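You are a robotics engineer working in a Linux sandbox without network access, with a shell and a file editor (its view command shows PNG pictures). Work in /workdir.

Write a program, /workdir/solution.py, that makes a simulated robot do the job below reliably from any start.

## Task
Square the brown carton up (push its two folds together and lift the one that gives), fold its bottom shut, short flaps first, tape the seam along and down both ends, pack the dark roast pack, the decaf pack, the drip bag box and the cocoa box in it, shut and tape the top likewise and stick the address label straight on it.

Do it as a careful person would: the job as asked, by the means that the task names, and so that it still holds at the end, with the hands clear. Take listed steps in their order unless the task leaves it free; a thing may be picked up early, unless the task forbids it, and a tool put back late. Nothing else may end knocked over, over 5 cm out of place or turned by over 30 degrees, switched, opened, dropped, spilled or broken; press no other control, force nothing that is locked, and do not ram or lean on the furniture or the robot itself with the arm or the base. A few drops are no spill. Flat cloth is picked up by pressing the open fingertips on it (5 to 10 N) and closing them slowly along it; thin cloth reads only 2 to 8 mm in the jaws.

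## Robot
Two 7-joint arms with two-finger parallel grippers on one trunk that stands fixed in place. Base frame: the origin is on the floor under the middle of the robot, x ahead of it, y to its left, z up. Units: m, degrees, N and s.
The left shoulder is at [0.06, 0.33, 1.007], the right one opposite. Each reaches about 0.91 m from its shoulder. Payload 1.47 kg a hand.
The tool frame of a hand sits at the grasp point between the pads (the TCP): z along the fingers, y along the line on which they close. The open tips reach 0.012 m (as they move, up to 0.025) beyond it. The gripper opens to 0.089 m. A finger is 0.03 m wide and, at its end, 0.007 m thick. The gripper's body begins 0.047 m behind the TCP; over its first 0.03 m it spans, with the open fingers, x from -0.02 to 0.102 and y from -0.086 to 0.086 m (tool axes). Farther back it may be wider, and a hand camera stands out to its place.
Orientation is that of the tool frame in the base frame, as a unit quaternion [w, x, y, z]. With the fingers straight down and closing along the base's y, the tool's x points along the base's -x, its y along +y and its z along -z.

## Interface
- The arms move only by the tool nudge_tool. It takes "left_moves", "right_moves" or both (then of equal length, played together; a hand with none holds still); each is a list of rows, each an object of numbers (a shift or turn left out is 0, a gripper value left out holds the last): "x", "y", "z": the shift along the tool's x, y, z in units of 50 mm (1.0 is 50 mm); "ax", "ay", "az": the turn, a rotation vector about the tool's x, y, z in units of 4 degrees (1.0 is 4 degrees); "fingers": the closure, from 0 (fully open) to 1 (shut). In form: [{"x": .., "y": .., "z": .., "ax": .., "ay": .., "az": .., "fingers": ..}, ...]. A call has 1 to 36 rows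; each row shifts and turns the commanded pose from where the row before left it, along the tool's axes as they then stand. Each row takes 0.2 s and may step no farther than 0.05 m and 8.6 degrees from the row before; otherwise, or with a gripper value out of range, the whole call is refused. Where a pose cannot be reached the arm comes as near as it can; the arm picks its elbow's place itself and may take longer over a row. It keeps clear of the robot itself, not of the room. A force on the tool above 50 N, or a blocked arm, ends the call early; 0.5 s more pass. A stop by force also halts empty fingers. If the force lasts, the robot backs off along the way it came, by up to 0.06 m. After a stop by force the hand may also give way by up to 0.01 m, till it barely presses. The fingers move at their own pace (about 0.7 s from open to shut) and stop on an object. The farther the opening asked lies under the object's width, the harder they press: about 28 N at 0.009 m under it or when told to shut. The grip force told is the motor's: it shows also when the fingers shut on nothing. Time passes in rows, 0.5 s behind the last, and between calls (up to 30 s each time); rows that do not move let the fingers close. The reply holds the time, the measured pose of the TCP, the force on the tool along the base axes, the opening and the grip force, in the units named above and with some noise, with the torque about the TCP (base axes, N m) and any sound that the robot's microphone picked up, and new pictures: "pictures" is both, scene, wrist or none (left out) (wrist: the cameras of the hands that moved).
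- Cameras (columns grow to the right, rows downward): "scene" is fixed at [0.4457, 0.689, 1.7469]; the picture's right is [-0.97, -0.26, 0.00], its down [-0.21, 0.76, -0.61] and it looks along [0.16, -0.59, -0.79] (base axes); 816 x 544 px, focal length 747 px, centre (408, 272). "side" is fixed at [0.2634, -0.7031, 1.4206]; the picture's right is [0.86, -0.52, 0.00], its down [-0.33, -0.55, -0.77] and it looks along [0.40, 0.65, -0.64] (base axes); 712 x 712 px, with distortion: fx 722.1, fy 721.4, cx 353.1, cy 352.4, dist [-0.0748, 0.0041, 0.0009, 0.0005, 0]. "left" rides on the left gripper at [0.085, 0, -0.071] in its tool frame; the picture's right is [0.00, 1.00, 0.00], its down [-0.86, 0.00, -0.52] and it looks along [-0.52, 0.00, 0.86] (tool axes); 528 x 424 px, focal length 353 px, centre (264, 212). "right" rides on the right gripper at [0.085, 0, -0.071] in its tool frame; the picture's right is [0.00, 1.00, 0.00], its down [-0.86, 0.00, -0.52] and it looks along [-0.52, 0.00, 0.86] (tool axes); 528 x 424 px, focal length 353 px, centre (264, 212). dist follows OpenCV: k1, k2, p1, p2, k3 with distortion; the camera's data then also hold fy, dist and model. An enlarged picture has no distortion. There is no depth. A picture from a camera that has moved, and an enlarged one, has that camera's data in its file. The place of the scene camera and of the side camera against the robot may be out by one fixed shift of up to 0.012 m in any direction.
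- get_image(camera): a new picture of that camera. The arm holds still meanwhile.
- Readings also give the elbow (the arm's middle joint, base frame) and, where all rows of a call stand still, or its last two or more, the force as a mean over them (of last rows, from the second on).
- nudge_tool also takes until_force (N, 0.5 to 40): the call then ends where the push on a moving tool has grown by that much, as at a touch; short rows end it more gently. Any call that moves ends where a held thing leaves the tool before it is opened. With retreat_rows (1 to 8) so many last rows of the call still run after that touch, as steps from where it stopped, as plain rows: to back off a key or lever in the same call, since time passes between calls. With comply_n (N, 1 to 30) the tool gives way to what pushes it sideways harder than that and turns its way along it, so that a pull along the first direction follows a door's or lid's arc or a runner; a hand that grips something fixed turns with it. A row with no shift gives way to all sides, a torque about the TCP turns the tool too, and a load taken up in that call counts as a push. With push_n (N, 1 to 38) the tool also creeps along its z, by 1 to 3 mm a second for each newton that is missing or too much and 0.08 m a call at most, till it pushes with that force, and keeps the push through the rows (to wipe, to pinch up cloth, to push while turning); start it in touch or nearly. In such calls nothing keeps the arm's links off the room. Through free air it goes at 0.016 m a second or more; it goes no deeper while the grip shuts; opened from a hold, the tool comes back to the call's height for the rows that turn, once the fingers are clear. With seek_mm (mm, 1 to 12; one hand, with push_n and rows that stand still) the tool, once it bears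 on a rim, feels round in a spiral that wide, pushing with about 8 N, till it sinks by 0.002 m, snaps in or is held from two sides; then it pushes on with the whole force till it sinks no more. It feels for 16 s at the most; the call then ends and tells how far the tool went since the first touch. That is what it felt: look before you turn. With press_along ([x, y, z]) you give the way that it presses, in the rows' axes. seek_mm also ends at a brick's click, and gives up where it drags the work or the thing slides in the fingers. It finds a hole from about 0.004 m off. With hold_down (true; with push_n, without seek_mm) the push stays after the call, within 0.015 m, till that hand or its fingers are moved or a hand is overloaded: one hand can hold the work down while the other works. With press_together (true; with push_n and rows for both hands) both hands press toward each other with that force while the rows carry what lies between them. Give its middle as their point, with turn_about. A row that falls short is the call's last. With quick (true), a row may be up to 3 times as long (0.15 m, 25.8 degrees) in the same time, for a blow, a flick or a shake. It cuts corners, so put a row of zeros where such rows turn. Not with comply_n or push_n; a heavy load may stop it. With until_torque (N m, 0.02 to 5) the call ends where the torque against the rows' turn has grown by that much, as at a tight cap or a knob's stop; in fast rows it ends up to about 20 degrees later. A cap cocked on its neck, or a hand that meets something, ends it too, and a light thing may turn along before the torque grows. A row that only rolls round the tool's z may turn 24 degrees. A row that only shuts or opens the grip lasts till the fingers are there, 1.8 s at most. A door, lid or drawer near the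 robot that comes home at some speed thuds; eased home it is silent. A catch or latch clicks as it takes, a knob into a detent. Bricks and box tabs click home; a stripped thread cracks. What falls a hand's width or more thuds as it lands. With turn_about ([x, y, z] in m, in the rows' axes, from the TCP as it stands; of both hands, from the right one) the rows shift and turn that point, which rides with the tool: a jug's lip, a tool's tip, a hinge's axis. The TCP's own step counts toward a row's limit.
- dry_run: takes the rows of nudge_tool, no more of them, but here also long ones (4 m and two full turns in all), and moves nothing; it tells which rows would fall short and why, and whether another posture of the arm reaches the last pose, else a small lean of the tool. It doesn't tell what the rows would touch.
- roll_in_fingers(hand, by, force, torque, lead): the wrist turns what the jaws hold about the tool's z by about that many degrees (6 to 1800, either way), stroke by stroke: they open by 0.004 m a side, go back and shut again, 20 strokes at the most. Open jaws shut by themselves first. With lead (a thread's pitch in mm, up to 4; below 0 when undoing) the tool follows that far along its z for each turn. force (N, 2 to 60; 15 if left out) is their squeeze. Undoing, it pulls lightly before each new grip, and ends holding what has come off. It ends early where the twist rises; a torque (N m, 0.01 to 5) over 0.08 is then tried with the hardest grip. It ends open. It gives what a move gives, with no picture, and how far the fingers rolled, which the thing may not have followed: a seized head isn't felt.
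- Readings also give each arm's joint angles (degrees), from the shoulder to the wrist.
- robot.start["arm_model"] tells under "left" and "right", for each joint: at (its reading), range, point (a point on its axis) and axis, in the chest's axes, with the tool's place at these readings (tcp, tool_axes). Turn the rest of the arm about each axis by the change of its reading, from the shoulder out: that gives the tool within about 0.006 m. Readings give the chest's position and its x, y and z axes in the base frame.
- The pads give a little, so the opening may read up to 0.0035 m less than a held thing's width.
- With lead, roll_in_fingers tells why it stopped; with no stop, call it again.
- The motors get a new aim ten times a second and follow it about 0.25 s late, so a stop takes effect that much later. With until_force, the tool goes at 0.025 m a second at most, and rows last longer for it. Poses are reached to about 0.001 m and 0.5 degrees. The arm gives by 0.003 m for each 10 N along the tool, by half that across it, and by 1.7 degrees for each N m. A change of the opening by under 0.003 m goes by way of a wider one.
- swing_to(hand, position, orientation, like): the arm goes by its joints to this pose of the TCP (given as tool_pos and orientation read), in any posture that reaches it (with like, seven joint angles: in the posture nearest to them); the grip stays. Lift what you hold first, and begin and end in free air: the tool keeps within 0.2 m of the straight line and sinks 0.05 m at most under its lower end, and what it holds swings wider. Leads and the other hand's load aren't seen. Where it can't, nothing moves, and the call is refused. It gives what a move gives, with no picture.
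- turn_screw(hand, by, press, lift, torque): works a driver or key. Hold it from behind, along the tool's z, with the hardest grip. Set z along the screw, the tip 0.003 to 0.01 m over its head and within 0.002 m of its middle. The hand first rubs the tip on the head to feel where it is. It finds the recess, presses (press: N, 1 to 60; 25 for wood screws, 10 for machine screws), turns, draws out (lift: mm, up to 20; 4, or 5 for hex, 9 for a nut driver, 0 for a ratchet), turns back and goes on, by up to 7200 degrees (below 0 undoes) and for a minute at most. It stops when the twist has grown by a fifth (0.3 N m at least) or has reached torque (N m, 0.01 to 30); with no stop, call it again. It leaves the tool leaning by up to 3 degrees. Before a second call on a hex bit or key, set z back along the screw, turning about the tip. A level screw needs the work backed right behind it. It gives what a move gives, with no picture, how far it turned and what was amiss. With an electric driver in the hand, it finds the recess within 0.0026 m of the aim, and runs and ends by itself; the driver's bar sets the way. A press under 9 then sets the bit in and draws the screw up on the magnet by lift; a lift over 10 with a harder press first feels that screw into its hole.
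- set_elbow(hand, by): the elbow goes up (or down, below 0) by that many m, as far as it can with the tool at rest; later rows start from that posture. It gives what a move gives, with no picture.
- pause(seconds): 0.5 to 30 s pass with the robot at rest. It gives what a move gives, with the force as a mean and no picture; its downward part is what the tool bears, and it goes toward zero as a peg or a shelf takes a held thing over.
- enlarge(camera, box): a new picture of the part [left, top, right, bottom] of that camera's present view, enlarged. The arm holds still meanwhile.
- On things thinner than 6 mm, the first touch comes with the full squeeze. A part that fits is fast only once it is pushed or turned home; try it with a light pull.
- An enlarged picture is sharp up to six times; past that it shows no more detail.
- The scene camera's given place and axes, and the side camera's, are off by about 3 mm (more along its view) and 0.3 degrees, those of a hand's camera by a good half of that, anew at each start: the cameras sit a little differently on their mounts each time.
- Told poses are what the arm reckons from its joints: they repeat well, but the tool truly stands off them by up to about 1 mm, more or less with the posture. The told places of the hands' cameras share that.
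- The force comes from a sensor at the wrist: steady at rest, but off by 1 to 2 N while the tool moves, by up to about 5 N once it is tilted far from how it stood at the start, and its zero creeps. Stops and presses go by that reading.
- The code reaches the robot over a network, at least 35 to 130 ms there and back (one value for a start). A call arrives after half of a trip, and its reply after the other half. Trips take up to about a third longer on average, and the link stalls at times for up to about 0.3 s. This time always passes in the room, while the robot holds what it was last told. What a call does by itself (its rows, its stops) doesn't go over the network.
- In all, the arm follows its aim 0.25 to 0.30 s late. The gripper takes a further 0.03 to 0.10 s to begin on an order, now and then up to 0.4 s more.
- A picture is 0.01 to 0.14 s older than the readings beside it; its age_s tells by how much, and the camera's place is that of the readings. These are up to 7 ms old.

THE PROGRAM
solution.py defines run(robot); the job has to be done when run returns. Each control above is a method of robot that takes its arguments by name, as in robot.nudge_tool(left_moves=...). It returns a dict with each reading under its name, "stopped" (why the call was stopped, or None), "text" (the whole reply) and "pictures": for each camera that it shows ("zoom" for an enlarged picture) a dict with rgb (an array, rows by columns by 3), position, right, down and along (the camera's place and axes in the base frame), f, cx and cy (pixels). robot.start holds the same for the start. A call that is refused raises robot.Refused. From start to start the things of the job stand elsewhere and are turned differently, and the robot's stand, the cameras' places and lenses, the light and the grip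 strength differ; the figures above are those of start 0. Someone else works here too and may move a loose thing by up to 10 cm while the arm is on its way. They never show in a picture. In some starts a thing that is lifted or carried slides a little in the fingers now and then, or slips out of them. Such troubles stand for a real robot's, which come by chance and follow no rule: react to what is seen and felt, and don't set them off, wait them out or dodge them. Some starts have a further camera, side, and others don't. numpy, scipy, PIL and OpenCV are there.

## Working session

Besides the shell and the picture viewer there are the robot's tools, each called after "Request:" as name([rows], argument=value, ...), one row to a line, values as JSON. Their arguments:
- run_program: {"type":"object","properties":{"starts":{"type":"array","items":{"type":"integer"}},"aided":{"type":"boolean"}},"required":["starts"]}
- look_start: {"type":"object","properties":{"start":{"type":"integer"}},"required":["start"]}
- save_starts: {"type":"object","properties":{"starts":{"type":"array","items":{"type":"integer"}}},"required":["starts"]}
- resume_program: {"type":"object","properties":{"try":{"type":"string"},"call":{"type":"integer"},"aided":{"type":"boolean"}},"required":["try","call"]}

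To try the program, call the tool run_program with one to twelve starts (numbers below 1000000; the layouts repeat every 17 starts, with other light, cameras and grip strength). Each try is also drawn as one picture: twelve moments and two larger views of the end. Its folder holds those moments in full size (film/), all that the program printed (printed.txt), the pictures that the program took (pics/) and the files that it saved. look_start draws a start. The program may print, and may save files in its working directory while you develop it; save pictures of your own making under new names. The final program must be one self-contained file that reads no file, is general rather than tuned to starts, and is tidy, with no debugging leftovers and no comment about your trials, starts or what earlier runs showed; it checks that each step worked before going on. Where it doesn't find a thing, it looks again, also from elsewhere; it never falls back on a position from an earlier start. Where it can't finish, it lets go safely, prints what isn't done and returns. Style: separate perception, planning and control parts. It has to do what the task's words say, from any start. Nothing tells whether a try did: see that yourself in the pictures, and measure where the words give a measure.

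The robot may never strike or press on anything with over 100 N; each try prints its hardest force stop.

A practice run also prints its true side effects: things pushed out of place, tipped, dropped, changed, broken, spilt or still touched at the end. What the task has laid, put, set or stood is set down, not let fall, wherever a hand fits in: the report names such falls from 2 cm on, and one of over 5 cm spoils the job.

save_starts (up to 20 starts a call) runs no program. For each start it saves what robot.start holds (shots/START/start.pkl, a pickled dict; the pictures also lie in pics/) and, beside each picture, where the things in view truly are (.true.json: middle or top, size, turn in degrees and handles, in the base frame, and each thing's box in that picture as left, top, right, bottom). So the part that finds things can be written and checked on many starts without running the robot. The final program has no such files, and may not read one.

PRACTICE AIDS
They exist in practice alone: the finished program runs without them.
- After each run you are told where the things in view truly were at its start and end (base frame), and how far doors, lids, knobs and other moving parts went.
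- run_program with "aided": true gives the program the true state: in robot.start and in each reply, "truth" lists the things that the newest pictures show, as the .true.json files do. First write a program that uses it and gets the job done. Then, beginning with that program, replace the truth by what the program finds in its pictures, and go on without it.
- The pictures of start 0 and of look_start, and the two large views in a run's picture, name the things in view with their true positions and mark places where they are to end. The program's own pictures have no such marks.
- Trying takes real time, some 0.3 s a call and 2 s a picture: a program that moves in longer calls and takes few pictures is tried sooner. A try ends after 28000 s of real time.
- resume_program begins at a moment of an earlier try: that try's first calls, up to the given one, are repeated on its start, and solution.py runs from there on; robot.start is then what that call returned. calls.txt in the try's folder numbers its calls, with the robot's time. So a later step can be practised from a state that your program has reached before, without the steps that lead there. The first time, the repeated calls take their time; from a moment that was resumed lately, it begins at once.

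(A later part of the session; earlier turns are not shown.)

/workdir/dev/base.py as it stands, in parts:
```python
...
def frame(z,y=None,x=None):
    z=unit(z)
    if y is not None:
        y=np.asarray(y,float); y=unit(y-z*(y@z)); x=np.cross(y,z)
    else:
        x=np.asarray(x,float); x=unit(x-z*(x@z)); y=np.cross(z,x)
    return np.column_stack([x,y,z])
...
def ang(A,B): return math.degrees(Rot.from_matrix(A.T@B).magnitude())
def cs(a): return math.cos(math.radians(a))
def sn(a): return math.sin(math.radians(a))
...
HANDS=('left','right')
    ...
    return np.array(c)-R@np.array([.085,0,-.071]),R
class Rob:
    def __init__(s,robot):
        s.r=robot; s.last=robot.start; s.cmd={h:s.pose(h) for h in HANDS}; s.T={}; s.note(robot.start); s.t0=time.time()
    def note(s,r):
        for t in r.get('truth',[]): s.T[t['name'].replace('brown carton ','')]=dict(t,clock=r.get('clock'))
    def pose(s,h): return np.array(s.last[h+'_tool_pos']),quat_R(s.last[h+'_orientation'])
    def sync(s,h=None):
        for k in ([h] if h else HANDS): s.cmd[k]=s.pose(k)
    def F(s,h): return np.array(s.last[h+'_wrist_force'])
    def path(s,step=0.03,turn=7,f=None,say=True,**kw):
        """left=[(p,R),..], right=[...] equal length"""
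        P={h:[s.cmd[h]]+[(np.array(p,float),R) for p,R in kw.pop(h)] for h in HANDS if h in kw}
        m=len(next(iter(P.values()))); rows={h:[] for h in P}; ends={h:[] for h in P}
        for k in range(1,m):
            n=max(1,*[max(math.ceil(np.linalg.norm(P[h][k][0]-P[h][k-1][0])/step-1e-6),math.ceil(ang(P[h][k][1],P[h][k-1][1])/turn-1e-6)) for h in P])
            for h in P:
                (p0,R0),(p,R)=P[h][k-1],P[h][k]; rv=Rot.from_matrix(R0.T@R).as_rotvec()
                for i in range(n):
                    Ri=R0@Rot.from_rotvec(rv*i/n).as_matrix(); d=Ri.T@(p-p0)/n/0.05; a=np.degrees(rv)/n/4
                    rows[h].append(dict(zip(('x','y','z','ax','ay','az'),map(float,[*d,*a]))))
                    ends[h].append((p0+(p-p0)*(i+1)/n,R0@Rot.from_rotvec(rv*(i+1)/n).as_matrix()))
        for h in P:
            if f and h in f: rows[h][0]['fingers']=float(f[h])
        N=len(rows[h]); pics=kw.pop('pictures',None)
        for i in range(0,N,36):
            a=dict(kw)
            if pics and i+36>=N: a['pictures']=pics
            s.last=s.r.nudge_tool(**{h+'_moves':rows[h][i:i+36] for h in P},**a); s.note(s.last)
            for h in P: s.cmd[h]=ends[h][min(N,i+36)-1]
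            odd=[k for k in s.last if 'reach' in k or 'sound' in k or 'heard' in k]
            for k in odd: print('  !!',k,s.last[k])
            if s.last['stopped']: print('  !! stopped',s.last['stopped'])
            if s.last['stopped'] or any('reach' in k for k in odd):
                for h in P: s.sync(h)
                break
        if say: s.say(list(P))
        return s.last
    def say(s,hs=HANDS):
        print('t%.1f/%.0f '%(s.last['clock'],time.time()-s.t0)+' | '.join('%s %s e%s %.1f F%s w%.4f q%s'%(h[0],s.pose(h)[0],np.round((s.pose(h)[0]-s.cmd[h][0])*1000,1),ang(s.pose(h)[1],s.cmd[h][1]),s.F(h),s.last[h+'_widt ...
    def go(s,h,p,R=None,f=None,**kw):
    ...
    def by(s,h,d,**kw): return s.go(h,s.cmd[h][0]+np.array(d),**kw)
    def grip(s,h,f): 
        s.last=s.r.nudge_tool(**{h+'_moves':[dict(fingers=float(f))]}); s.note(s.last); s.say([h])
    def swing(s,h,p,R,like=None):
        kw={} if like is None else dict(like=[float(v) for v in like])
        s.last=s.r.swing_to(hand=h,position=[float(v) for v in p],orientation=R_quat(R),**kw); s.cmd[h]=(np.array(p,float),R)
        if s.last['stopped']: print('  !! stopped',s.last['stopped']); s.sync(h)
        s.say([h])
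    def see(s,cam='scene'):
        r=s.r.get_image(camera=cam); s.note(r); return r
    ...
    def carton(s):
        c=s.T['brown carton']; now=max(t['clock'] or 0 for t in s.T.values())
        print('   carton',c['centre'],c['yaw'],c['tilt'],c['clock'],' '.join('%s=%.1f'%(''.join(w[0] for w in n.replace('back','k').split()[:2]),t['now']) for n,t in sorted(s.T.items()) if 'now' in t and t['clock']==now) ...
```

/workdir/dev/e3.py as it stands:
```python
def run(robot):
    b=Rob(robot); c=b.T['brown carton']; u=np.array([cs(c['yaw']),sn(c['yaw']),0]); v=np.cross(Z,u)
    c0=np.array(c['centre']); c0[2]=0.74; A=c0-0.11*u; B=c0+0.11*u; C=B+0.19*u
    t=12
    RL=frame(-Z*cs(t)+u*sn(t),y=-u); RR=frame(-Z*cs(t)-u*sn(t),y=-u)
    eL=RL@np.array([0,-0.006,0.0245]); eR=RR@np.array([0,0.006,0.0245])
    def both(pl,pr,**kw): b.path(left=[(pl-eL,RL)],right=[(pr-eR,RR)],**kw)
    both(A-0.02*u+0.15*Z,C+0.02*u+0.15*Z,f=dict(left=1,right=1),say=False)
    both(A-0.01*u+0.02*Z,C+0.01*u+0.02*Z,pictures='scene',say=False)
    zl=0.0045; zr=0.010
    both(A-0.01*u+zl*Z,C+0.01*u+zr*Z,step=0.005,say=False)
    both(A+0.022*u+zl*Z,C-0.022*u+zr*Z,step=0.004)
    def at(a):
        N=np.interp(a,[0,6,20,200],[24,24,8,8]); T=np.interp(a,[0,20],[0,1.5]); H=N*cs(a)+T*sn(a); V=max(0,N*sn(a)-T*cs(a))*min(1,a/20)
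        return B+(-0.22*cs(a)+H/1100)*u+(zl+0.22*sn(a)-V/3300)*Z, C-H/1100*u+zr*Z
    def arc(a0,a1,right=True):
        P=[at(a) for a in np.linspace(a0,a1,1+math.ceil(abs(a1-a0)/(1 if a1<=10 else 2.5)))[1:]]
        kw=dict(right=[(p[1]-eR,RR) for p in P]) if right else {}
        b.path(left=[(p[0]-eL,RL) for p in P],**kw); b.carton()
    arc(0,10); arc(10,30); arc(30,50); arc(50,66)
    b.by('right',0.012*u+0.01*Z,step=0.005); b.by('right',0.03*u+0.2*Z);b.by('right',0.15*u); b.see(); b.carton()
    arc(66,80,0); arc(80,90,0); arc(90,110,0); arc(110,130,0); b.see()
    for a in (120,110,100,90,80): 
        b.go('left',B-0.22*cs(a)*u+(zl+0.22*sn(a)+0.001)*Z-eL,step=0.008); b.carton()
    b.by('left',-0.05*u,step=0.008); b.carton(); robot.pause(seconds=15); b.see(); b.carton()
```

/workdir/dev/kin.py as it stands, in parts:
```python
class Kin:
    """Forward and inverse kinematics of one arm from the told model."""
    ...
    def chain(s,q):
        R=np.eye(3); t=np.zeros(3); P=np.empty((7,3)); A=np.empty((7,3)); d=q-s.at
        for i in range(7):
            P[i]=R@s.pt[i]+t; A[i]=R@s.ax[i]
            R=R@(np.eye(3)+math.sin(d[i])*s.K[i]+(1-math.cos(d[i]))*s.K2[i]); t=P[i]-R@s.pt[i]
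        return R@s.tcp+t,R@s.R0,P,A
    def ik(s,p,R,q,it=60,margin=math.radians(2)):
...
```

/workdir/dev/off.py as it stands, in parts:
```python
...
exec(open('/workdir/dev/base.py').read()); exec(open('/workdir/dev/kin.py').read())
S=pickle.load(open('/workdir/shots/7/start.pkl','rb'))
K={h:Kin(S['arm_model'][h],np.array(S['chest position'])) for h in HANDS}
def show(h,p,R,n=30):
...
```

Request:
run_program(starts=[7], aided=true)

```text
start 7: the program ran to its end; ended at 53 s after 25 calls; force stops 0; side effects: none; picture: runs/009_start7/film.png
truly, at the start (base frame, m): brown carton middle [0.655, 0.1, 0.742], turned -90.0 degrees; dark roast pack middle [0.588, 0.28, 0.762], turned -95.0 degrees; brown carton inside top [0.605, 0.099, 0.838], turned -90.0 degrees; decaf pack middle [0.587, -0.27, 0.762], turned -26.0 degrees; drip bag box middle [0.876, 0.254, 0.76], turned -134.0 degrees; cocoa box middle [0.754, -0.317, 0.761], turned -1.0 degrees; address label middle [0.636, 0.43, 0.815], turned -94.0 degrees; brown carton back bottom flap middle [0.551, -0.091, 0.752], turned to 0.0 degrees (shut 90.0, open 0.0); brown carton right bottom flap middle [0.555, -0.106, 0.745], turned to -0.0 degrees (shut 90.0, open 0.0); brown carton back wall middle [0.655, -0.09, 0.752], turned to 178.0 degrees (shut 90.0, open 0.0); brown carton right wall middle [0.655, -0.106, 0.745], turned to 2.0 degrees (shut 90.0, open 0.0); brown carton front bottom flap middle [0.551, 0.099, 0.742], turned to 0.0 degrees (shut 90.0, open 0.0); brown carton left bottom flap middle [0.555, 0.114, 0.749], turned to 0.0 degrees (shut 90.0, open 0.0); brown carton left wall middle [0.654, 0.115, 0.749], turned to 2.0 degrees (shut 90.0, open 0.0);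 brown carton back top flap middle [0.759, -0.09, 0.752], turned to 0.0 degrees (shut 90.0, open 0.0); brown carton right top flap middle [0.755, -0.105, 0.745], turned to -0.0 degrees (shut 90.0, open 0.0)
truly, at the end (base frame, m): brown carton middle [0.656, 0.122, 0.742], turned -90.0 degrees; dark roast pack middle [0.588, 0.284, 0.762], turned -93.0 degrees; brown carton inside top [0.607, 0.122, 0.838], turned -90.0 degrees; decaf pack middle [0.587, -0.27, 0.762], turned -26.0 degrees; drip bag box middle [0.876, 0.254, 0.76], turned -134.0 degrees; cocoa box middle [0.754, -0.317, 0.761], turned -1.0 degrees; address label middle [0.636, 0.43, 0.815], turned -94.0 degrees; red tape gun middle [0.679, -0.435, 0.769], turned -2.0 degrees; brown carton left wall middle [0.656, 0.137, 0.749], turned to 2.0 degrees (shut 90.0, open 0.0); brown carton left bottom flap middle [0.556, 0.138, 0.749], turned to 0.0 degrees (shut 90.0, open 0.0); brown carton left top flap middle [0.756, 0.137, 0.749], turned to -0.1 degrees (shut 90.0, open 0.0); brown carton front bottom flap middle [0.552, 0.122, 0.742], turned to 0.0 degrees (shut 90.0, open 0.0); brown carton front top flap middle [0.76, 0.122, 0.742], turned to 0.2 degrees (shut 90.0, open 0.0); brown carton back wall middle [0.656, -0.068, 0.752], turned to 178.0 degrees (shut 90.0, open 0.0); brown carton right wall middle [0.656, -0.083, 0.745], turned to 2.0 degrees (shut 90.0, open 0.0); brown carton back bottom flap middle [0.552, -0.067, 0.752], turned to 0.0 degrees (shut 90.0, open 0.0)
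truly, parts that move: brown carton back bottom flap turns from 90 (shut) to 0 (open) degrees: 0 at the start, 0 to 0 on the way, 0 at the end; brown carton right bottom flap turns from 90 (shut) to 0 (open) degrees: -0 at the start, -0 to -0 on the way, -0 at the end; brown carton back wall turns from 90 (shut) to 0 (open) degrees: 178 at the start, 178 to 178 on the way, 178 at the end; brown carton right wall turns from 90 (shut) to 0 (open) degrees: 2 at the start, 2 to 2 on the way, 2 at the end; brown carton front bottom flap turns from 90 (shut) to 0 (open) degrees: 0 at the start, 0 to 0 on the way, 0 at the end; brown carton left bottom flap turns from 90 (shut) to 0 (open) degrees: 0 at the start, 0 to 0 on the way, 0 at the end; brown carton left wall turns from 90 (shut) to 0 (open) degrees: 2 at the start, 2 to 2 on the way, 2 at the end; brown carton back top flap turns from 90 (shut) to 0 (open) degrees: 0 at the start, 0 to 0 on the way, 0 at the end
end (1 is at the shoulder); short by 0.008 m and 0.0 degrees)
t28.7/41 l [ 0.6551 -0.01    0.9849] e[0. 0. 0.] 0.0 F[ 0.6  0.  -0.2] w0.0000 q[ 176  -68  -92   52  -63   93 -130]
   carton [0.656, 0.122, 0.742] -90.0 0 28.7 kb=0.0 kt=0.0 kw=178.0 lb=0.0 lw=2.0 rb=-0.0 rt=0.1 rw=2.0
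  !! left hand out of reach, approached as far as the arm can row 1 (row 1: joint 1 at its end (1 is at the shoulder); short by 0.023 m and 0.0 degrees)
t29.5/41 l [ 0.6545 -0.0109  0.9841] e[0. 0. 0.] 0.0 F[ 0.4  0.5 -0.4] w0.0000 q[ 176  -68  -92   52  -63   93 -130]
   carton [0.656, 0.122, 0.742] -90.0 0 29.5 kb=0.0 kt=0.0 kw=178.0 fb=0.0 lw=2.0 rb=-0.0 rt=0.1 rw=2.0
  !! left hand out of reach, approached as far as the arm can row 1 (row 1: joint 1 at its end (1 is at the shoulder); short by 0.006 m and 0.0 degrees)
t30.3/45 l [ 0.6534 -0.0131  0.9832] e[0. 0. 0.] 0.0 F[-0.1  0.4 -0.2] w0.0000 q[ 175  -68  -92   53  -63   92 -129]
   carton [0.656, 0.122, 0.742] -90.0 0 30.3 kb=0.0 kt=0.0 kw=178.0 fb=0.0 lw=2.0 rb=-0.0 rt=0.1 rw=2.0
  !! left hand out of reach, approached as far as the arm can row 1 (row 1: joint 1 at its end (1 is at the shoulder); short by 0.006 m and 0.0 degrees)
t31.1/46 l [ 0.654  -0.0141  0.983 ] e[0. 0. 0.] 0.0 F[ 0.2 -0.2 -0.2] w0.0000 q[ 175  -68  -92   53  -63   92 -130]
   carton [0.656, 0.122, 0.742] -90.0 0 31.1 kb=0.0 kt=0.0 kw=178.0 fb=0.0 lw=2.0 rb=-0.0 rt=0.1 rw=2.0
  !! left hand out of reach, approached as far as the arm can row 1 (row 1: joint 1 at its end (1 is at the shoulder); short by 0.006 m and 0.0 degrees)
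t31.9/47 l [ 0.6533 -0.0159  0.983 ] e[0. 0. 0.] 0.0 F[ 0.1 -0.1 -0.2] w0.0000 q[ 176  -68  -92   53  -63   92 -129]
   carton [0.656, 0.122, 0.742] -90.0 0 31.9 kb=0.0 kt=0.0 kw=178.0 fb=0.0 lw=2.0 rb=-0.0 rt=0.1 rw=2.0
t33.1/48 l [0.6547 0.0004 0.9886] e[-0.3 -0.6  0.4] 0.1 F[0.2 0.4 0.3] w0.0000 q[ 173  -67  -91   55  -62   92 -130]
   carton [0.656, 0.122, 0.742] -90.0 0 33.1 kb=0.0 kt=0.0 kw=178.0 lb=0.0 lw=2.0 rb=-0.0 rt=0.1 rw=2.0
t34.9/50 l [0.6548 0.0393 0.9849] e[-0.2  0.1  0. ] 0.0 F[ 0.1 -0.1 -0.2] w0.0000 q[ 164  -67  -89   63  -62   91 -130]
   carton [0.656, 0.122, 0.742] -90.0 0 34.9 kb=0.0 kt=0.0 kw=178.0 fb=0.0 lb=0.0 lt=-0.1 lw=2.0 rw=2.0
t36.9/53 l [0.654  0.0889 0.9848] e[-1.  -0.3 -0.1] 0.1 F[-0.1 -0.5 -0.1] w0.0000 q[ 155  -67  -87   70  -61   91 -132]
   carton [0.656, 0.122, 0.742] -90.0 0 36.9 kb=0.0 kw=178.0 fb=0.0 ft=0.2 lb=0.0 lt=-0.1 lw=2.0 rw=2.0
   carton [0.656, 0.122, 0.742] -90.0 0 None kt=0.0
```

```bash
cd /workdir; d=$(ls -d runs/* | tail -1); cat $d/printed.txt | sed 's/ w0.0000 q\[[^]]*\]//g' | head -22
```

```text
t8.8/14 l [0.6549 0.1993 0.7722] e[-0.1  0.3  5. ] 0.2 F[-1.9  1.4  6.4] | r [ 0.655  -0.1911  0.7738] e[ 0.  -2.1  1.1] 0.2 F[-0.6 -3.1  1.5]
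t12.2/19 l [0.6551 0.2002 0.8047] e[ 0.1  0.1 -0.3] 0.1 F[ 0.1  0.3 -0.2] | r [ 0.6555 -0.1931  0.7731] e[0.5 0.4 0.4] 0.1 F[ 0.1 -0.1  0.1]
   carton [0.656, 0.122, 0.742] -90.0 0 12.2 kb=0.0 kt=0.0 kw=178.0 fb=0.0 ft=0.2 lb=0.0 lt=-0.1 lw=2.0
t14.4/22 l [0.6545 0.1845 0.8773] e[-0.5 -0.   0.9] 0.1 F[ 0.2 -0.1 -0.1] | r [ 0.6552 -0.2029  0.773 ] e[0.2 1.1 0.3] 0.1 F[-0.1 -0.2  0. ]
   carton [0.656, 0.122, 0.742] -90.0 0 14.4 kb=0.0 kt=0.0 kw=178.0 fb=0.0 ft=0.2 lb=0.0 lt=-0.1 lw=2.0
t16.6/25 l [0.6547 0.1369 0.9345] e[-0.3  0.2  0.3] 0.1 F[ 0.3  0.3 -0.1] | r [ 0.6549 -0.2043  0.7729] e[-0.1  0.9  0.2] 0.1 F[ 0.  -0.2  0.4]
   carton [0.656, 0.122, 0.742] -90.0 0 16.6 kb=0.0 kt=0.0 kw=178.0 fb=0.0 ft=0.2 lb=0.0 lt=-0.1 lw=2.0
t18.6/27 l [0.655  0.0867 0.9658] e[ 0.   0.5 -0.4] 0.0 F[ 0.2  0.1 -0.1] | r [ 0.655  -0.2063  0.773 ] e[0.  0.5 0.3] 0.1 F[-0.2 -0.1  0.4]
   carton [0.656, 0.122, 0.742] -90.0 0 18.6 kb=0.0 kt=0.0 kw=178.0 fb=0.0 ft=0.2 lb=0.0 lt=-0.1 lw=2.0
t20.0/29 r [ 0.6552 -0.2187  0.7827] e[ 0.2  0.1 -0. ] 0.1 F[0.  0.2 0.4]
t22.0/31 r [ 0.6544 -0.2485  0.9819] e[-0.6  0.3 -0.8] 0.1 F[-0.3 -0.2 -0.4]
t24.4/34 r [ 0.6556 -0.3972  0.9823] e[ 0.6  1.6 -0.4] 0.1 F[ 0.  -0.1  0.2]
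   carton [0.656, 0.122, 0.742] -90.0 0 None kt=0.0
t26.3/38 l [0.6559 0.0373 0.9819] e[0.9 0.7 0.3] 0.1 F[ 0.3 -0.3  0. ]
   carton [0.656, 0.122, 0.742] -90.0 0 26.3 kb=0.0 kt=0.0 kw=178.0 ft=0.2 lb=0.0 lt=-0.1 lw=2.0 rw=2.0
t27.7/39 l [0.6558 0.0007 0.9848] e[0.8 1.1 0. ] 0.1 F[ 0.2 -0.1 -0.2]
   carton [0.656, 0.122, 0.742] -90.0 0 27.7 kb=0.0 kt=0.0 kw=178.0 lt=-0.1 lw=2.0 rb=-0.0 rt=0.1 rw=2.0
  !! left hand out of reach, approached as far as the arm can row 2 (row 2: joint 1 at its end (1 is at the shoulder); short by 0.008 m and 0.0 degrees)
t28.7/41 l [ 0.6551 -0.01    0.9849] e[0. 0. 0.] 0.0 F[ 0.6  0.  -0.2]
   carton [0.656, 0.122, 0.742] -90.0 0 28.7 kb=0.0 kt=0.0 kw=178.0 lb=0.0 lw=2.0 rb=-0.0 rt=0.1 rw=2.0
  !! left hand out of reach, approached as far as the arm can row 1 (row 1: joint 1 at its end (1 is at the shoulder); short by 0.023 m and 0.0 degrees)
t29.5/41 l [ 0.6545 -0.0109  0.9841] e[0. 0. 0.] 0.0 F[ 0.4  0.5 -0.4]
```

```bash
cd /workdir/dev; cat >> kin.py <<'E'
    def best(s,p,R,seed=None,pref=None):
        """posture near the natural one"""
        pref=np.radians([0,20,0,100,0,60,0]) if pref is None else np.radians(pref); w=np.array([.5,.5,1,.1,.3,.3,.15])
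        best=None
        seeds=[np.radians(seed)] if seed is not None else [np.radians([a,20,0,100,j5,j6,j7]) for a in (10,) for j5,j6 in((0,60),(70,70),(-70,70),(0,-30)) for j7 in(-90,0,90)]
        for q in seeds:
            q,e=s.ik(p,R,q)
            if e>1e-3: continue
            for _ in range(25):
                pp,RR,P,A=s.chain(q); J=np.vstack([np.cross(A,pp-P).T,0.3*A.T]); n=np.linalg.svd(J)[2][-1]
                t=-(n@(w*(q-pref)))/(n@(w*n))
                if abs(t)<0.01: break
                q2,e2=s.ik(p,R,q+n*np.clip(t*0.6,-.2,.2))
                if e2>1e-3: break
                q=q2
            c=w@(q-pref)**2
            if best is None or c<best[0]: best=(c,q)
        return None if best is None else np.degrees(best[1])
E
python3 - <<'E'
s=open('base.py').read()
s=s.replace("s.t0=time.time()","s.t0=time.time(); s.K={h:Kin(robot.start['arm_model'][h],np.array(robot.start['chest position'])) for h in HANDS} if 'arm_model' in robot.start else KK()")
s=s.replace("""        kw={} if like is None else dict(like=[float(v) for v in like])""","""        if like is None: like=s.K[h].best(np.array(p,float),R)
        kw=dict(like=[float(v) for v in like])""")
s=s.replace("""            for k in odd: print('  !!',k,s.last[k])""","""            for k in odd: print('  !!',k[:12],s.last[k])""")
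s=s.replace("""print('  !! stopped',s.last['stopped'])\n            if s.last['stopped'] or""","""print('  !!',s.last['stopped'][:90])\n            if s.last['stopped'] or""")
s=s.replace("""'%s %s e%s %.1f F%s w%.4f q%s'%(h[0],s.pose(h)[0],np.round((s.pose(h)[0]-s.cmd[h][0])*1000,1),ang(s.pose(h)[1],s.cmd[h][1]),s.F(h),s.last[h+'_width'],np.round(s.last[h+'_joint angles']).astype(int))""","""'%s %s e%s %.1f F%s w%.1f%s'%(h[0],fm(s.pose(h)[0]*1000,0),fm((s.pose(h)[0]-s.cmd[h][0])*1000,1),ang(s.pose(h)[1],s.cmd[h][1]),fm(s.F(h),1),s.last[h+'_width']*1000,' q'+fm(s.last[h+'_joint angles'],0) if q or s.showq else '')""")
s=s.replace("def say(s,hs=HANDS):","showq=False\n    def say(s,hs=HANDS,q=False):").replace("        s.say([h])\n    def see","        s.say([h],True)\n    def see")
s=s.replace("class Rob:","def fm(v,n): return '['+' '.join('%.*f'%(n,x) for x in v)+']'\nclass Rob:")
import pickle
S=pickle.load(open('/workdir/shots/7/start.pkl','rb'))
s+="def KK(): return {h:Kin(m,np.array([0,0,1.007])) for h,m in %r.items()}\n"%S['arm_model']
s=s.replace("s.t0=time.time(); s.K={h:Kin(robot.start['arm_model'][h],np.array(robot.start['chest position'])) for h in HANDS} if 'arm_model' in robot.start else KK()","s.t0=time.time(); s.K=KK()")
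open('base.py','w').write(s)
s=open('e3.py').read()
s=s.replace("y=-u","y=u").replace("eL=RL@np.array([0,-0.006,0.0245]); eR=RR@np.array([0,0.006,0.0245])","eL=RL@np.array([0,0.006,0.0245]); eR=RR@np.array([0,-0.006,0.0245])")
s=s.replace("    both(A-0.02*u+0.15*Z","    b.swing('right',[0.45,-0.3,1.05],RR); b.swing('left',[0.45,0.3,1.05],RL)\n    both(A-0.02*u+0.15*Z")
s=s.replace("zl=0.0045","zl=0.0032").replace("zr*Z,step=0.004)","zr*Z,step=0.002)").replace("step=0.005,say=False","step=0.005")
s=s.replace("    arc(0,10);","    arc(0,10)\n    if b.T['left wall']['now']<5: return\n   ")
open('e3.py','w').write(s)
E
cat base.py kin.py e3.py > ../solution.py
```

```text
(no output)
```

Request:
run_program(starts=[7], aided=true)

```text
start 7: the program ran to its end; ended at 64 s after 27 calls; force stops 0; side effects: none; picture: runs/010_start7/film.png
truly, at the start (base frame, m): brown carton middle [0.655, 0.1, 0.742], turned -90.0 degrees; dark roast pack middle [0.588, 0.28, 0.762], turned -95.0 degrees; brown carton inside top [0.605, 0.099, 0.838], turned -90.0 degrees; decaf pack middle [0.587, -0.27, 0.762], turned -26.0 degrees; drip bag box middle [0.876, 0.254, 0.76], turned -134.0 degrees; cocoa box middle [0.754, -0.317, 0.761], turned -1.0 degrees; address label middle [0.636, 0.43, 0.815], turned -94.0 degrees; brown carton back bottom flap middle [0.551, -0.091, 0.752], turned to 0.0 degrees (shut 90.0, open 0.0); brown carton right bottom flap middle [0.555, -0.106, 0.745], turned to -0.0 degrees (shut 90.0, open 0.0); brown carton back wall middle [0.655, -0.09, 0.752], turned to 178.0 degrees (shut 90.0, open 0.0); brown carton right wall middle [0.655, -0.106, 0.745], turned to 2.0 degrees (shut 90.0, open 0.0); brown carton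 front bottom flap middle [0.551, 0.099, 0.742], turned to 0.0 degrees (shut 90.0, open 0.0); brown carton left bottom flap middle [0.555, 0.114, 0.749], turned to 0.0 degrees (shut 90.0, open 0.0); brown carton left wall middle [0.654, 0.115, 0.749], turned to 2.0 degrees (shut 90.0, open 0.0); brown carton back top flap middle [0.759, -0.09, 0.752], turned to 0.0 degrees (shut 90.0, open 0.0); brown carton right top flap middle [0.755, -0.105, 0.745], turned to -0.0 degrees (shut 90.0, open 0.0)
truly, at the end (base frame, m): brown carton middle [0.659, 0.036, 0.742], turned -95.0 degrees; dark roast pack middle [0.588, 0.28, 0.762], turned -95.0 degrees; brown carton inside top [0.61, 0.04, 0.838], turned -95.0 degrees; decaf pack middle [0.585, -0.295, 0.762], turned -4.0 degrees; drip bag box middle [0.876, 0.254, 0.76], turned -134.0 degrees; cocoa box middle [0.754, -0.317, 0.761], turned -1.0 degrees; address label middle [0.636, 0.43, 0.815], turned -94.0 degrees; brown carton left wall middle [0.661, 0.054, 0.766], turned to 12.1 degrees (shut 90.0, open 0.0); red tape gun middle [0.679, -0.435, 0.769], turned -2.0 degrees; brown carton left bottom flap middle [0.561, 0.061, 0.765], turned to 0.3 degrees (shut 90.0, open 0.0); brown carton left top flap middle [0.76, 0.046, 0.765], turned to 0.3 degrees (shut 90.0, open 0.0); brown carton front bottom flap middle [0.556, 0.044, 0.742], turned to -0.0 degrees (shut 90.0, open 0.0); brown carton front top flap middle [0.763, 0.028, 0.742], turned to -0.0 degrees (shut 90.0, open 0.0); brown carton back wall middle [0.645, -0.149, 0.786], turned to 167.9 degrees (shut 90.0, open 0.0); brown carton right wall middle [0.643, -0.167, 0.762], turned to 12.1 degrees (shut 90.0, open 0.0); brown carton back top flap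 middle [0.748, -0.157, 0.785], turned to 0.1 degrees (shut 90.0, open 0.0)
truly, parts that move: brown carton back bottom flap turns from 90 (shut) to 0 (open) degrees: 0 at the start, 0 to 0.2 on the way, 0.2 at the end; brown carton right bottom flap turns from 90 (shut) to 0 (open) degrees: -0 at the start, -0 to -0 on the way, 0 at the end; brown carton back wall turns from 90 (shut) to 0 (open) degrees: 178 at the start, 113 to 178 on the way, 167.9 at the end; brown carton right wall turns from 90 (shut) to 0 (open) degrees: 2 at the start, 2 to 12.1 on the way, 12.1 at the end; brown carton front bottom flap turns from 90 (shut) to 0 (open) degrees: 0 at the start, 0 to 0 on the way, -0 at the end; brown carton left bottom flap turns from 90 (shut) to 0 (open) degrees: 0 at the start, 0 to 0.3 on the way, 0.3 at the end; brown carton left wall turns from 90 (shut) to 0 (open) degrees: 2 at the start, 2 to 67 on the way, 12.1 at the end; brown carton back top flap turns from 90 (shut) to 0 (open) degrees: 0 at the start, 0 to 0.1 on the way, 0.1 at the end
, 0.063, 0.828] -90.0 51 24.1 kb=0.0 kt=0.0 kw=127.3 fb=0.0 ft=0.0 lb=0.0 lt=0.0 lw=52.7
t26.1/50 l [656 88 969] e[0.9 2.0 3.8] 0.1 F[-0.1 2.7 2.4] w0.0 | r [657 -210 776] e[1.9 -3.3 3.4] 0.4 F[0.1 -5.5 4.3] w0.0
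   carton [0.656, 0.037, 0.844] -90.0 67 26.1 kb=0.1 kt=0.1 kw=113.0 fb=0.0 ft=0.0 lb=0.0 lt=0.0 lw=67.0
t27.6/54 r [655 -219 783] e[0.4 0.2 0.7] 0.2 F[0.0 -1.5 0.6] w0.0
t29.8/58 r [656 -248 983] e[0.5 0.6 -0.0] 0.2 F[-0.2 0.0 0.4] w0.0
t31.6/61 r [655 -398 982] e[-0.2 1.1 -0.5] 0.2 F[-0.1 -0.2 0.3] w0.0
   carton [0.659, 0.036, 0.742] -95.0 0 None 
t33.6/65 l [655 36 982] e[0.1 -0.6 1.2] 0.2 F[0.1 0.1 0.0] w0.0
   carton [0.659, 0.036, 0.742] -95.0 0 33.6 kb=0.2 kt=0.1 kw=167.9 fb=-0.0 ft=-0.0 lb=0.3 lt=0.3 lw=12.1
t35.1/66 l [655 -0 985] e[-0.1 0.2 1.4] 0.2 F[0.1 -0.2 -0.1] w0.0
   carton [0.659, 0.036, 0.742] -95.0 0 35.1 kb=0.2 kt=0.1 kw=167.9 fb=-0.0 ft=-0.0 lb=0.3 lt=0.3 lw=12.1
t37.3/69 l [655 -74 972] e[-0.1 -0.5 1.6] 0.2 F[0.4 0.2 0.1] w0.0
   carton [0.659, 0.036, 0.742] -95.0 0 37.3 kb=0.2 kt=0.1 kw=167.9 ft=-0.0 lb=0.3 lt=0.3 lw=12.1 rb=0.0
  !! left hand ou row 2 (row 2: the arm is stretched; short by 0.009 m and 0.0 degrees)
t38.3/71 l [654 -82 966] e[0.0 0.0 0.0] 0.0 F[0.3 0.0 -0.1] w0.0
   carton [0.659, 0.036, 0.742] -95.0 0 38.3 kb=0.2 kt=0.1 kw=167.9 ft=-0.0 lb=0.3 lt=0.3 lw=12.1 rb=0.0
  !! left hand ou row 1 (row 1: the arm is stretched; short by 0.004 m and 0.0 degrees)
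t40.0/75 l [653 -85 964] e[0.0 0.0 0.0] 0.0 F[-0.1 0.2 -0.4] w0.0
   carton [0.659, 0.036, 0.742] -95.0 0 40.0 kb=0.2 kt=0.1 kw=167.9 ft=-0.0 lb=0.3 lt=0.3 lw=12.1 rb=0.0
t41.1/76 l [655 -74 974] e[0.2 0.5 0.4] 0.1 F[0.2 0.3 -0.7] w0.0
   carton [0.659, 0.036, 0.742] -95.0 0 41.1 kb=0.2 kt=0.1 kw=167.9 ft=-0.0 lb=0.3 lt=0.3 lw=12.1 rb=0.0
t42.7/78 l [655 -37 984] e[0.4 0.2 0.4] 0.1 F[0.1 0.1 -0.2] w0.0
   carton [0.659, 0.036, 0.742] -95.0 0 42.7 kb=0.2 kt=0.1 kw=167.9 fb=-0.0 ft=-0.0 lb=0.3 lt=0.3 lw=12.1
t44.3/79 l [654 1 988] e[-0.5 0.0 0.8] 0.1 F[0.3 0.0 0.0] w0.0
   carton [0.659, 0.036, 0.742] -95.0 0 44.3 kb=0.2 kt=0.1 kw=167.9 fb=-0.0 ft=-0.0 lb=0.3 lt=0.3 lw=12.1
t45.9/83 l [655 39 984] e[0.0 -0.6 -0.1] 0.1 F[0.2 -0.4 0.0] w0.0
   carton [0.659, 0.036, 0.742] -95.0 0 45.9 kb=0.2 kt=0.1 kw=167.9 fb=-0.0 ft=-0.0 lb=0.3 lt=0.3 lw=12.1
t47.9/86 l [655 89 984] e[0.4 0.0 0.2] 0.0 F[0.2 -0.4 0.0] w0.0
   carton [0.659, 0.036, 0.742] -95.0 0 47.9 kb=0.2 kt=0.1 kw=167.9 fb=-0.0 ft=-0.0 lb=0.3 lt=0.3 lw=12.1
   carton [0.659, 0.036, 0.742] -95.0 0 None rb=0.0
```

```bash
cd /workdir; d=$(ls -d runs/* | tail -1); cat $d/printed.txt | head -14
```

```text
t3.7/5 r [450 -300 1050] e[0.2 -0.3 0.3] 0.3 F[0.1 0.0 0.2] w88.8 q[0 -17 -2 122 12 76 -5]
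t7.1/9 l [450 300 1050] e[-0.3 0.0 -0.1] 0.1 F[0.1 -0.2 0.1] w88.8 q[0 -17 -2 122 12 76 -5]
t13.3/21 l [655 232 766] e[0.3 0.5 0.5] 0.3 F[0.1 0.1 -0.2] w0.0 | r [655 -221 773] e[0.2 -0.2 -0.1] 0.2 F[-0.1 0.0 0.6] w0.0
t17.1/29 l [658 218 767] e[2.5 19.1 1.0] 1.8 F[0.4 19.6 -0.4] w0.0 | r [658 -208 773] e[2.5 -18.8 0.3] 1.6 F[-0.3 -20.4 0.7] w0.0
t19.7/35 l [658 215 805] e[3.1 14.9 1.7] 1.5 F[0.3 16.6 1.1] w0.0 | r [656 -208 772] e[1.1 -14.9 -1.0] 1.4 F[0.0 -16.5 -1.0] w0.0
   carton [0.657, 0.099, 0.761] -90.0 10 19.7 kb=0.0 kt=0.0 kw=168.4 fb=0.0 ft=0.0 lb=0.0 lt=0.0 lw=11.6
t21.9/40 l [656 190 878] e[1.2 5.9 3.1] 0.6 F[0.1 7.1 1.7] w0.0 | r [655 -210 772] e[0.0 -5.9 -1.2] 0.5 F[-0.2 -7.1 -1.7] w0.0
   carton [0.656, 0.087, 0.798] -90.0 30 21.9 kb=0.0 kt=0.0 kw=148.0 fb=0.0 ft=0.0 lb=0.0 lt=0.0 lw=32.0
t24.1/45 l [657 141 938] e[2.0 3.9 5.0] 0.4 F[-0.2 5.7 3.9] w0.0 | r [655 -210 772] e[-0.3 -4.9 -0.9] 0.4 F[-0.3 -6.5 -1.5] w0.0
   carton [0.656, 0.063, 0.828] -90.0 51 24.1 kb=0.0 kt=0.0 kw=127.3 fb=0.0 ft=0.0 lb=0.0 lt=0.0 lw=52.7
t26.1/50 l [656 88 969] e[0.9 2.0 3.8] 0.1 F[-0.1 2.7 2.4] w0.0 | r [657 -210 776] e[1.9 -3.3 3.4] 0.4 F[0.1 -5.5 4.3] w0.0
   carton [0.656, 0.037, 0.844] -90.0 67 26.1 kb=0.1 kt=0.1 kw=113.0 fb=0.0 ft=0.0 lb=0.0 lt=0.0 lw=67.0
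t27.6/54 r [655 -219 783] e[0.4 0.2 0.7] 0.2 F[0.0 -1.5 0.6] w0.0
t29.8/58 r [656 -248 983] e[0.5 0.6 -0.0] 0.2 F[-0.2 0.0 0.4] w0.0
```

```bash
cd /workdir/dev; cat > e3.py <<'E'
def run(robot):
    b=Rob(robot); c=b.T['brown carton']; u=np.array([cs(c['yaw']),sn(c['yaw']),0]); v=np.cross(Z,u)
    c0=np.array(c['centre']); c0[2]=0.74; A=c0-0.11*u; B=c0+0.11*u; C=B+0.19*u+0.02*v
    def L(p,t=12): R=frame(-Z*cs(t)+u*sn(t),y=u); return p-R@np.array([0,0.006,0.0245]),R
    def Rr(p,t=12): R=frame(-Z*cs(t)-u*sn(t),y=u); return p-R@np.array([0,-0.006,0.0245]),R
    def both(pl,pr,**kw): b.path(left=[L(pl)],right=[Rr(pr)],**kw)
    b.swing('right',[0.45,-0.3,1.05],Rr(C)[1]); b.swing('left',[0.45,0.3,1.05],L(A)[1])
    both(A-0.02*u+0.15*Z,C+0.02*u+0.15*Z,f=dict(left=1,right=1),say=False)
    both(A-0.01*u+0.02*Z,C+0.01*u+0.02*Z,pictures='scene',say=False)
    zl=0.0032; zr=0.010
    both(A-0.01*u+zl*Z,C+0.01*u+zr*Z,step=0.005,say=False)
    both(A+0.022*u+zl*Z,C-0.022*u+zr*Z,step=0.002,say=False)
    def at(a,k=1):
        N=k*np.interp(a,[0,6,20,200],[24,24,8,8]); T=k*np.interp(a,[0,20],[0,1.5]); H=N*cs(a)+T*sn(a); V=max(0,N*sn(a)-T*cs(a))*min(1,a/20)
        return L(B+(-0.22*cs(a)+H/1100)*u+(zl+0.22*sn(a)-V/3300)*Z,np.interp(a,[20,90],[12,45])), Rr(C-max(0,H)/1100*u+(zr+np.interp(a,[20,80],[0,0.002]))*Z,np.interp(a,[20,80],[12,42]))
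    def arc(a0,a1,right=True,k=1):
        P=[at(a,k) for a in np.linspace(a0,a1,1+math.ceil(abs(a1-a0)/(1 if a1<=10 else 2.5)))[1:]]
        kw=dict(right=[p[1] for p in P]) if right else {}
        b.path(left=[p[0] for p in P],**kw); b.carton()
    arc(0,10)
    if b.T['left wall']['now']<5: return
    arc(10,50); arc(50,70); arc(70,90); b.see()
    robot.pause(seconds=3)
    arc(90,100)
    b.by('right',0.03*u+0.01*Z,step=0.005,say=False); b.by('right',0.03*u+0.1*Z,say=False);b.by('right',0.12*u+0.1*Z,say=False); b.see(); b.carton()
    arc(100,115,0); arc(115,130,0); b.see()
    for a in (120,110,100,90,80,70): arc(a+10,a,0,k=0.3)
    b.by('left',-0.05*u+0.02*Z,step=0.008); b.carton(); robot.pause(seconds=10); b.see(); b.carton()
E
cat base.py kin.py e3.py > ../solution.py
```

```text
(no output)
```

Request:
run_program(starts=[7], aided=true)

```text
start 7: the program ran to its end; ended at 64 s after 29 calls; force stops 0; side effects: none; picture: runs/011_start7/film.png
truly, at the start (base frame, m): brown carton middle [0.655, 0.1, 0.742], turned -90.0 degrees; dark roast pack middle [0.588, 0.28, 0.762], turned -95.0 degrees; brown carton inside top [0.605, 0.099, 0.838], turned -90.0 degrees; decaf pack middle [0.587, -0.27, 0.762], turned -26.0 degrees; drip bag box middle [0.876, 0.254, 0.76], turned -134.0 degrees; cocoa box middle [0.754, -0.317, 0.761], turned -1.0 degrees; address label middle [0.636, 0.43, 0.815], turned -94.0 degrees; brown carton back bottom flap middle [0.551, -0.091, 0.752], turned to 0.0 degrees (shut 90.0, open 0.0); brown carton right bottom flap middle [0.555, -0.106, 0.745], turned to -0.0 degrees (shut 90.0, open 0.0); brown carton back wall middle [0.655, -0.09, 0.752], turned to 178.0 degrees (shut 90.0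, open 0.0); brown carton right wall middle [0.655, -0.106, 0.745], turned to 2.0 degrees (shut 90.0, open 0.0); brown carton front bottom flap middle [0.551, 0.099, 0.742], turned to 0.0 degrees (shut 90.0, open 0.0); brown carton left bottom flap middle [0.555, 0.114, 0.749], turned to 0.0 degrees (shut 90.0, open 0.0); brown carton left wall middle [0.654, 0.115, 0.749], turned to 2.0 degrees (shut 90.0, open 0.0); brown carton back top flap middle [0.759, -0.09, 0.752], turned to 0.0 degrees (shut 90.0, open 0.0); brown carton right top flap middle [0.755, -0.105, 0.745], turned to -0.0 degrees (shut 90.0, open 0.0)
truly, at the end (base frame, m): brown carton middle [0.658, 0.061, 0.837], turned -91.0 degrees; dark roast pack middle [0.588, 0.28, 0.762], turned -95.0 degrees; brown carton inside top [0.607, -0.022, 0.887], turned -91.0 degrees; decaf pack middle [0.587, -0.271, 0.762], turned -25.0 degrees; drip bag box middle [0.876, 0.254, 0.76], turned -134.0 degrees; cocoa box middle [0.754, -0.317, 0.761], turned -1.0 degrees; address label middle [0.636, 0.43, 0.815], turned -94.0 degrees; brown carton left wall middle [0.657, 0.02, 0.935], turned to 59.4 degrees (shut 90.0, open 0.0); brown carton left bottom flap middle [0.557, 0.022, 0.935], turned to 0.0 degrees (shut 90.0, open 0.0); brown carton left top flap middle [0.757, 0.018, 0.935], turned to 0.0 degrees (shut 90.0, open 0.0); brown carton front bottom flap middle [0.554, 0.063, 0.837], turned to 0.0 degrees (shut 90.0, open 0.0); brown carton front top flap middle [0.762, 0.059, 0.837], turned to 0.0 degrees (shut 90.0, open 0.0); red tape gun middle [0.679, -0.435, 0.769], turned -2.0 degrees; brown carton back wall middle [0.655, -0.132, 0.839], turned to 120.6 degrees (shut 90.0, open 0.0);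 brown carton back top flap middle [0.759, -0.134, 0.839], turned to 0.0 degrees (shut 90.0, open 0.0); brown carton back bottom flap middle [0.551, -0.13, 0.839], turned to 0.5 degrees (shut 90.0, open 0.0)
truly, parts that move: brown carton back bottom flap turns from 90 (shut) to 0 (open) degrees: 0 at the start, 0 to 0.5 on the way, 0.5 at the end; brown carton right bottom flap turns from 90 (shut) to 0 (open) degrees: -0 at the start, -0 to -0 on the way, -0 at the end; brown carton back wall turns from 90 (shut) to 0 (open) degrees: 178 at the start, 46.8 to 178 on the way, 120.6 at the end; brown carton right wall turns from 90 (shut) to 0 (open) degrees: 2 at the start, 2 to 133.2 on the way, 133.2 at the end; brown carton front bottom flap turns from 90 (shut) to 0 (open) degrees: 0 at the start, 0 to 0 on the way, 0 at the end; brown carton left bottom flap turns from 90 (shut) to 0 (open) degrees: 0 at the start, 0 to 0 on the way, 0 at the end; brown carton left wall turns from 90 (shut) to 0 (open) degrees: 2 at the start, 2 to 133.2 on the way, 59.4 at the end; brown carton back top flap turns from 90 (shut) to 0 (open) degrees: 0 at the start, 0 to 0 on the way, 0 at the end
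.5 -3.9 -0.0] 0.6 F[0.5 -5.4 -1.2] w0.0
   carton [0.655, 0.062, 0.828] -90.0 51 24.6 kb=0.0 kt=0.0 kw=126.4 fb=0.0 ft=0.0 lb=0.0 lt=0.0 lw=53.6
t26.8/49 l [656 82 968] e[1.3 1.4 4.2] 0.1 F[-0.2 2.6 4.2] w0.0 | r [676 -218 767] e[0.5 -2.3 -0.3] 0.2 F[0.8 -4.1 -1.1] w0.0
   carton [0.655, 0.03, 0.847] -90.0 71 26.8 kb=0.0 kt=0.0 kw=106.0 fb=0.0 ft=0.0 lb=0.0 lt=0.0 lw=74.0
t29.0/54 l [656 10 979] e[0.9 -0.0 5.0] 0.6 F[0.4 1.4 5.1] w0.0 | r [676 -219 767] e[0.6 0.3 0.8] 0.3 F[0.0 -3.4 0.3] w0.0
   carton [0.654, -0.006, 0.853] 90.0 92 29.0 kb=0.0 kt=0.0 kw=88.4 fb=0.0 ft=0.0 lb=0.0 lt=0.0 lw=91.6
t34.0/66 l [656 -26 973] e[0.5 0.2 2.1] 0.4 F[0.2 1.2 2.1] w0.0 | r [675 -219 767] e[-0.1 1.7 0.6] 0.4 F[-0.4 -2.3 -0.4] w0.0
   carton [0.654, -0.017, 0.85] 91.0 105 34.0 kb=0.0 kt=0.0 kw=74.9 ft=0.0 lb=0.0 lt=0.0 lw=105.1 rt=0.1 rw=105.1
   carton [0.654, -0.017, 0.85] 91.0 105 None kb=0.0
t41.1/84 l [655 -80 954] e[0.1 -0.2 0.6] 0.3 F[0.1 0.8 0.3] w0.0
   carton [0.652, -0.044, 0.842] 91.0 120 41.1 kt=0.0 kw=60.8 fb=0.0 ft=0.0 lb=0.0 lt=0.0 lw=119.2 rw=119.2
t42.9/88 l [655 -127 922] e[-0.4 -0.6 -0.6] 0.3 F[-0.2 0.3 -0.1] w0.0
   carton [0.658, -0.071, 0.825] 87.0 133 42.9 kb=0.5 kt=0.0 kw=46.8 fb=0.0 ft=0.0 lb=0.0 lt=0.0 lw=133.2 rw=133.2
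t44.4/92 l [655 -98 947] e[0.0 -0.3 0.9] 0.3 F[0.1 0.4 -0.1] w0.0
   carton [0.659, -0.055, 0.836] 87.0 123 44.4 kb=0.5 kt=0.0 kw=56.6 fb=0.0 ft=0.0 lb=0.0 lt=0.0 lw=123.4
t45.8/95 l [655 -64 964] e[0.4 -0.9 1.7] 0.3 F[0.8 -1.2 2.4] w0.0
   carton [0.659, -0.038, 0.845] 86.0 114 45.8 kb=0.5 kt=0.0 kw=66.4 fb=0.0 ft=0.0 lb=0.0 lt=0.0 lw=113.6
t47.2/98 l [656 -27 976] e[0.8 -0.7 3.4] 0.6 F[1.5 -1.3 4.4] w0.0
   carton [0.659, -0.02, 0.851] 85.0 104 47.2 kb=0.5 kt=0.0 kw=76.5 fb=0.0 ft=0.0 lb=0.0 lt=0.0 lw=103.5
t48.6/101 l [656 11 981] e[1.0 -0.1 5.3] 0.8 F[1.6 -0.5 7.0] w0.0
   carton [0.659, -0.001, 0.854] 71.0 94 48.6 kb=0.5 kt=0.0 kw=86.5 fb=0.0 ft=0.0 lb=0.0 lt=0.0 lw=93.5
t50.0/105 l [657 49 981] e[1.8 1.4 6.8] 0.4 F[1.6 1.2 7.8] w0.0
   carton [0.66, 0.019, 0.854] -82.0 83 50.0 kb=0.5 kt=0.0 kw=96.9 fb=0.0 ft=0.0 lb=0.0 lt=0.0 lw=83.1
t51.4/108 l [657 86 972] e[1.9 2.8 6.2] 0.5 F[1.7 2.0 7.6] w0.0
   carton [0.661, 0.037, 0.85] -89.0 73 51.4 kb=0.5 kt=0.0 kw=106.5 fb=0.0 ft=0.0 lb=0.0 lt=0.0 lw=73.5
t53.4/112 l [655 132 986] e[0.3 -0.8 0.5] 0.1 F[0.1 -0.1 -0.7] w0.0
   carton [0.658, 0.06, 0.838] -91.0 60 53.4 kb=0.5 kt=0.0 kw=120.1 fb=0.0 ft=0.0 lb=0.0 lt=0.0 lw=59.9
   carton [0.658, 0.061, 0.837] -91.0 59 None rw=133.2
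```

```bash
cd /workdir; d=$(ls -d runs/* | tail -1); cat $d/printed.txt | head -14
```

```text
t3.7/4 r [450 -300 1050] e[0.0 -0.3 -0.3] 0.2 F[0.1 0.1 0.3] w88.8 q[0 -17 -2 122 12 76 -5]
t7.0/9 l [450 300 1050] e[-0.4 -0.2 -0.5] 0.2 F[0.4 -0.2 -0.2] w88.8 q[-0 -17 -2 122 12 76 -5]
t20.8/34 l [657 215 804] e[2.0 15.1 -0.2] 1.5 F[-0.6 17.2 1.1] w0.0 | r [677 -208 772] e[2.3 -14.9 -0.6] 1.6 F[0.5 -17.2 -0.8] w0.0
   carton [0.656, 0.099, 0.76] -90.0 10 20.8 kb=0.0 kt=0.0 kw=168.7 fb=0.0 ft=0.0 lb=0.0 lt=0.0 lw=11.3
t24.6/43 l [656 145 933] e[1.3 2.9 3.3] 0.6 F[0.2 4.6 3.2] w0.0 | r [676 -215 770] e[0.5 -3.9 -0.0] 0.6 F[0.5 -5.4 -1.2] w0.0
   carton [0.655, 0.062, 0.828] -90.0 51 24.6 kb=0.0 kt=0.0 kw=126.4 fb=0.0 ft=0.0 lb=0.0 lt=0.0 lw=53.6
t26.8/49 l [656 82 968] e[1.3 1.4 4.2] 0.1 F[-0.2 2.6 4.2] w0.0 | r [676 -218 767] e[0.5 -2.3 -0.3] 0.2 F[0.8 -4.1 -1.1] w0.0
   carton [0.655, 0.03, 0.847] -90.0 71 26.8 kb=0.0 kt=0.0 kw=106.0 fb=0.0 ft=0.0 lb=0.0 lt=0.0 lw=74.0
t29.0/54 l [656 10 979] e[0.9 -0.0 5.0] 0.6 F[0.4 1.4 5.1] w0.0 | r [676 -219 767] e[0.6 0.3 0.8] 0.3 F[0.0 -3.4 0.3] w0.0
   carton [0.654, -0.006, 0.853] 90.0 92 29.0 kb=0.0 kt=0.0 kw=88.4 fb=0.0 ft=0.0 lb=0.0 lt=0.0 lw=91.6
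t34.0/66 l [656 -26 973] e[0.5 0.2 2.1] 0.4 F[0.2 1.2 2.1] w0.0 | r [675 -219 767] e[-0.1 1.7 0.6] 0.4 F[-0.4 -2.3 -0.4] w0.0
   carton [0.654, -0.017, 0.85] 91.0 105 34.0 kb=0.0 kt=0.0 kw=74.9 ft=0.0 lb=0.0 lt=0.0 lw=105.1 rt=0.1 rw=105.1
   carton [0.654, -0.017, 0.85] 91.0 105 None kb=0.0
t41.1/84 l [655 -80 954] e[0.1 -0.2 0.6] 0.3 F[0.1 0.8 0.3] w0.0
```

```bash
cd /workdir/dev; cat ../runs/011_start7/calls.txt | tr '\n' ';' | sed 's/ s nudge_tool//g'; cat > e5.py <<'E'
def run(robot):
    b=Rob(robot); b.see(); u=-Y; B=np.array([0.655,-0.01,0.74]); zl=0.0032
    def L(p,t=12): R=frame(-Z*cs(t)+u*sn(t),y=u); return p-R@np.array([0,0.006,0.0245]),R
    b.carton()
    for a in (125,120,115,110,105,100,95,90,80,70):
        b.path(left=[L(B-0.223*cs(a)*u+(zl+0.223*sn(a))*Z,45)],step=0.008); b.carton()
    robot.pause(seconds=10); b.see(); b.carton()
E
cat base.py kin.py e5.py > ../solution.py
```

```text
1 3.7 s swing_to;2 7.0 s swing_to;3 10.4;4 12.2;5 14.4;6 18.2;7 20.8;8 24.6;9 26.8;10 29.0;11 29.1 s get_image;12 32.6 s pause;13 34.0;14 36.0;15 37.4;16 39.2;17 39.3 s get_image;18 41.1;19 42.9;20 43.0 s get_image;21 44.4;22 45.8;23 47.2;24 48.6;25 50.0;26 51.4;27 53.4;28 63.9 s pause;29 64.0 s get_image;
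```

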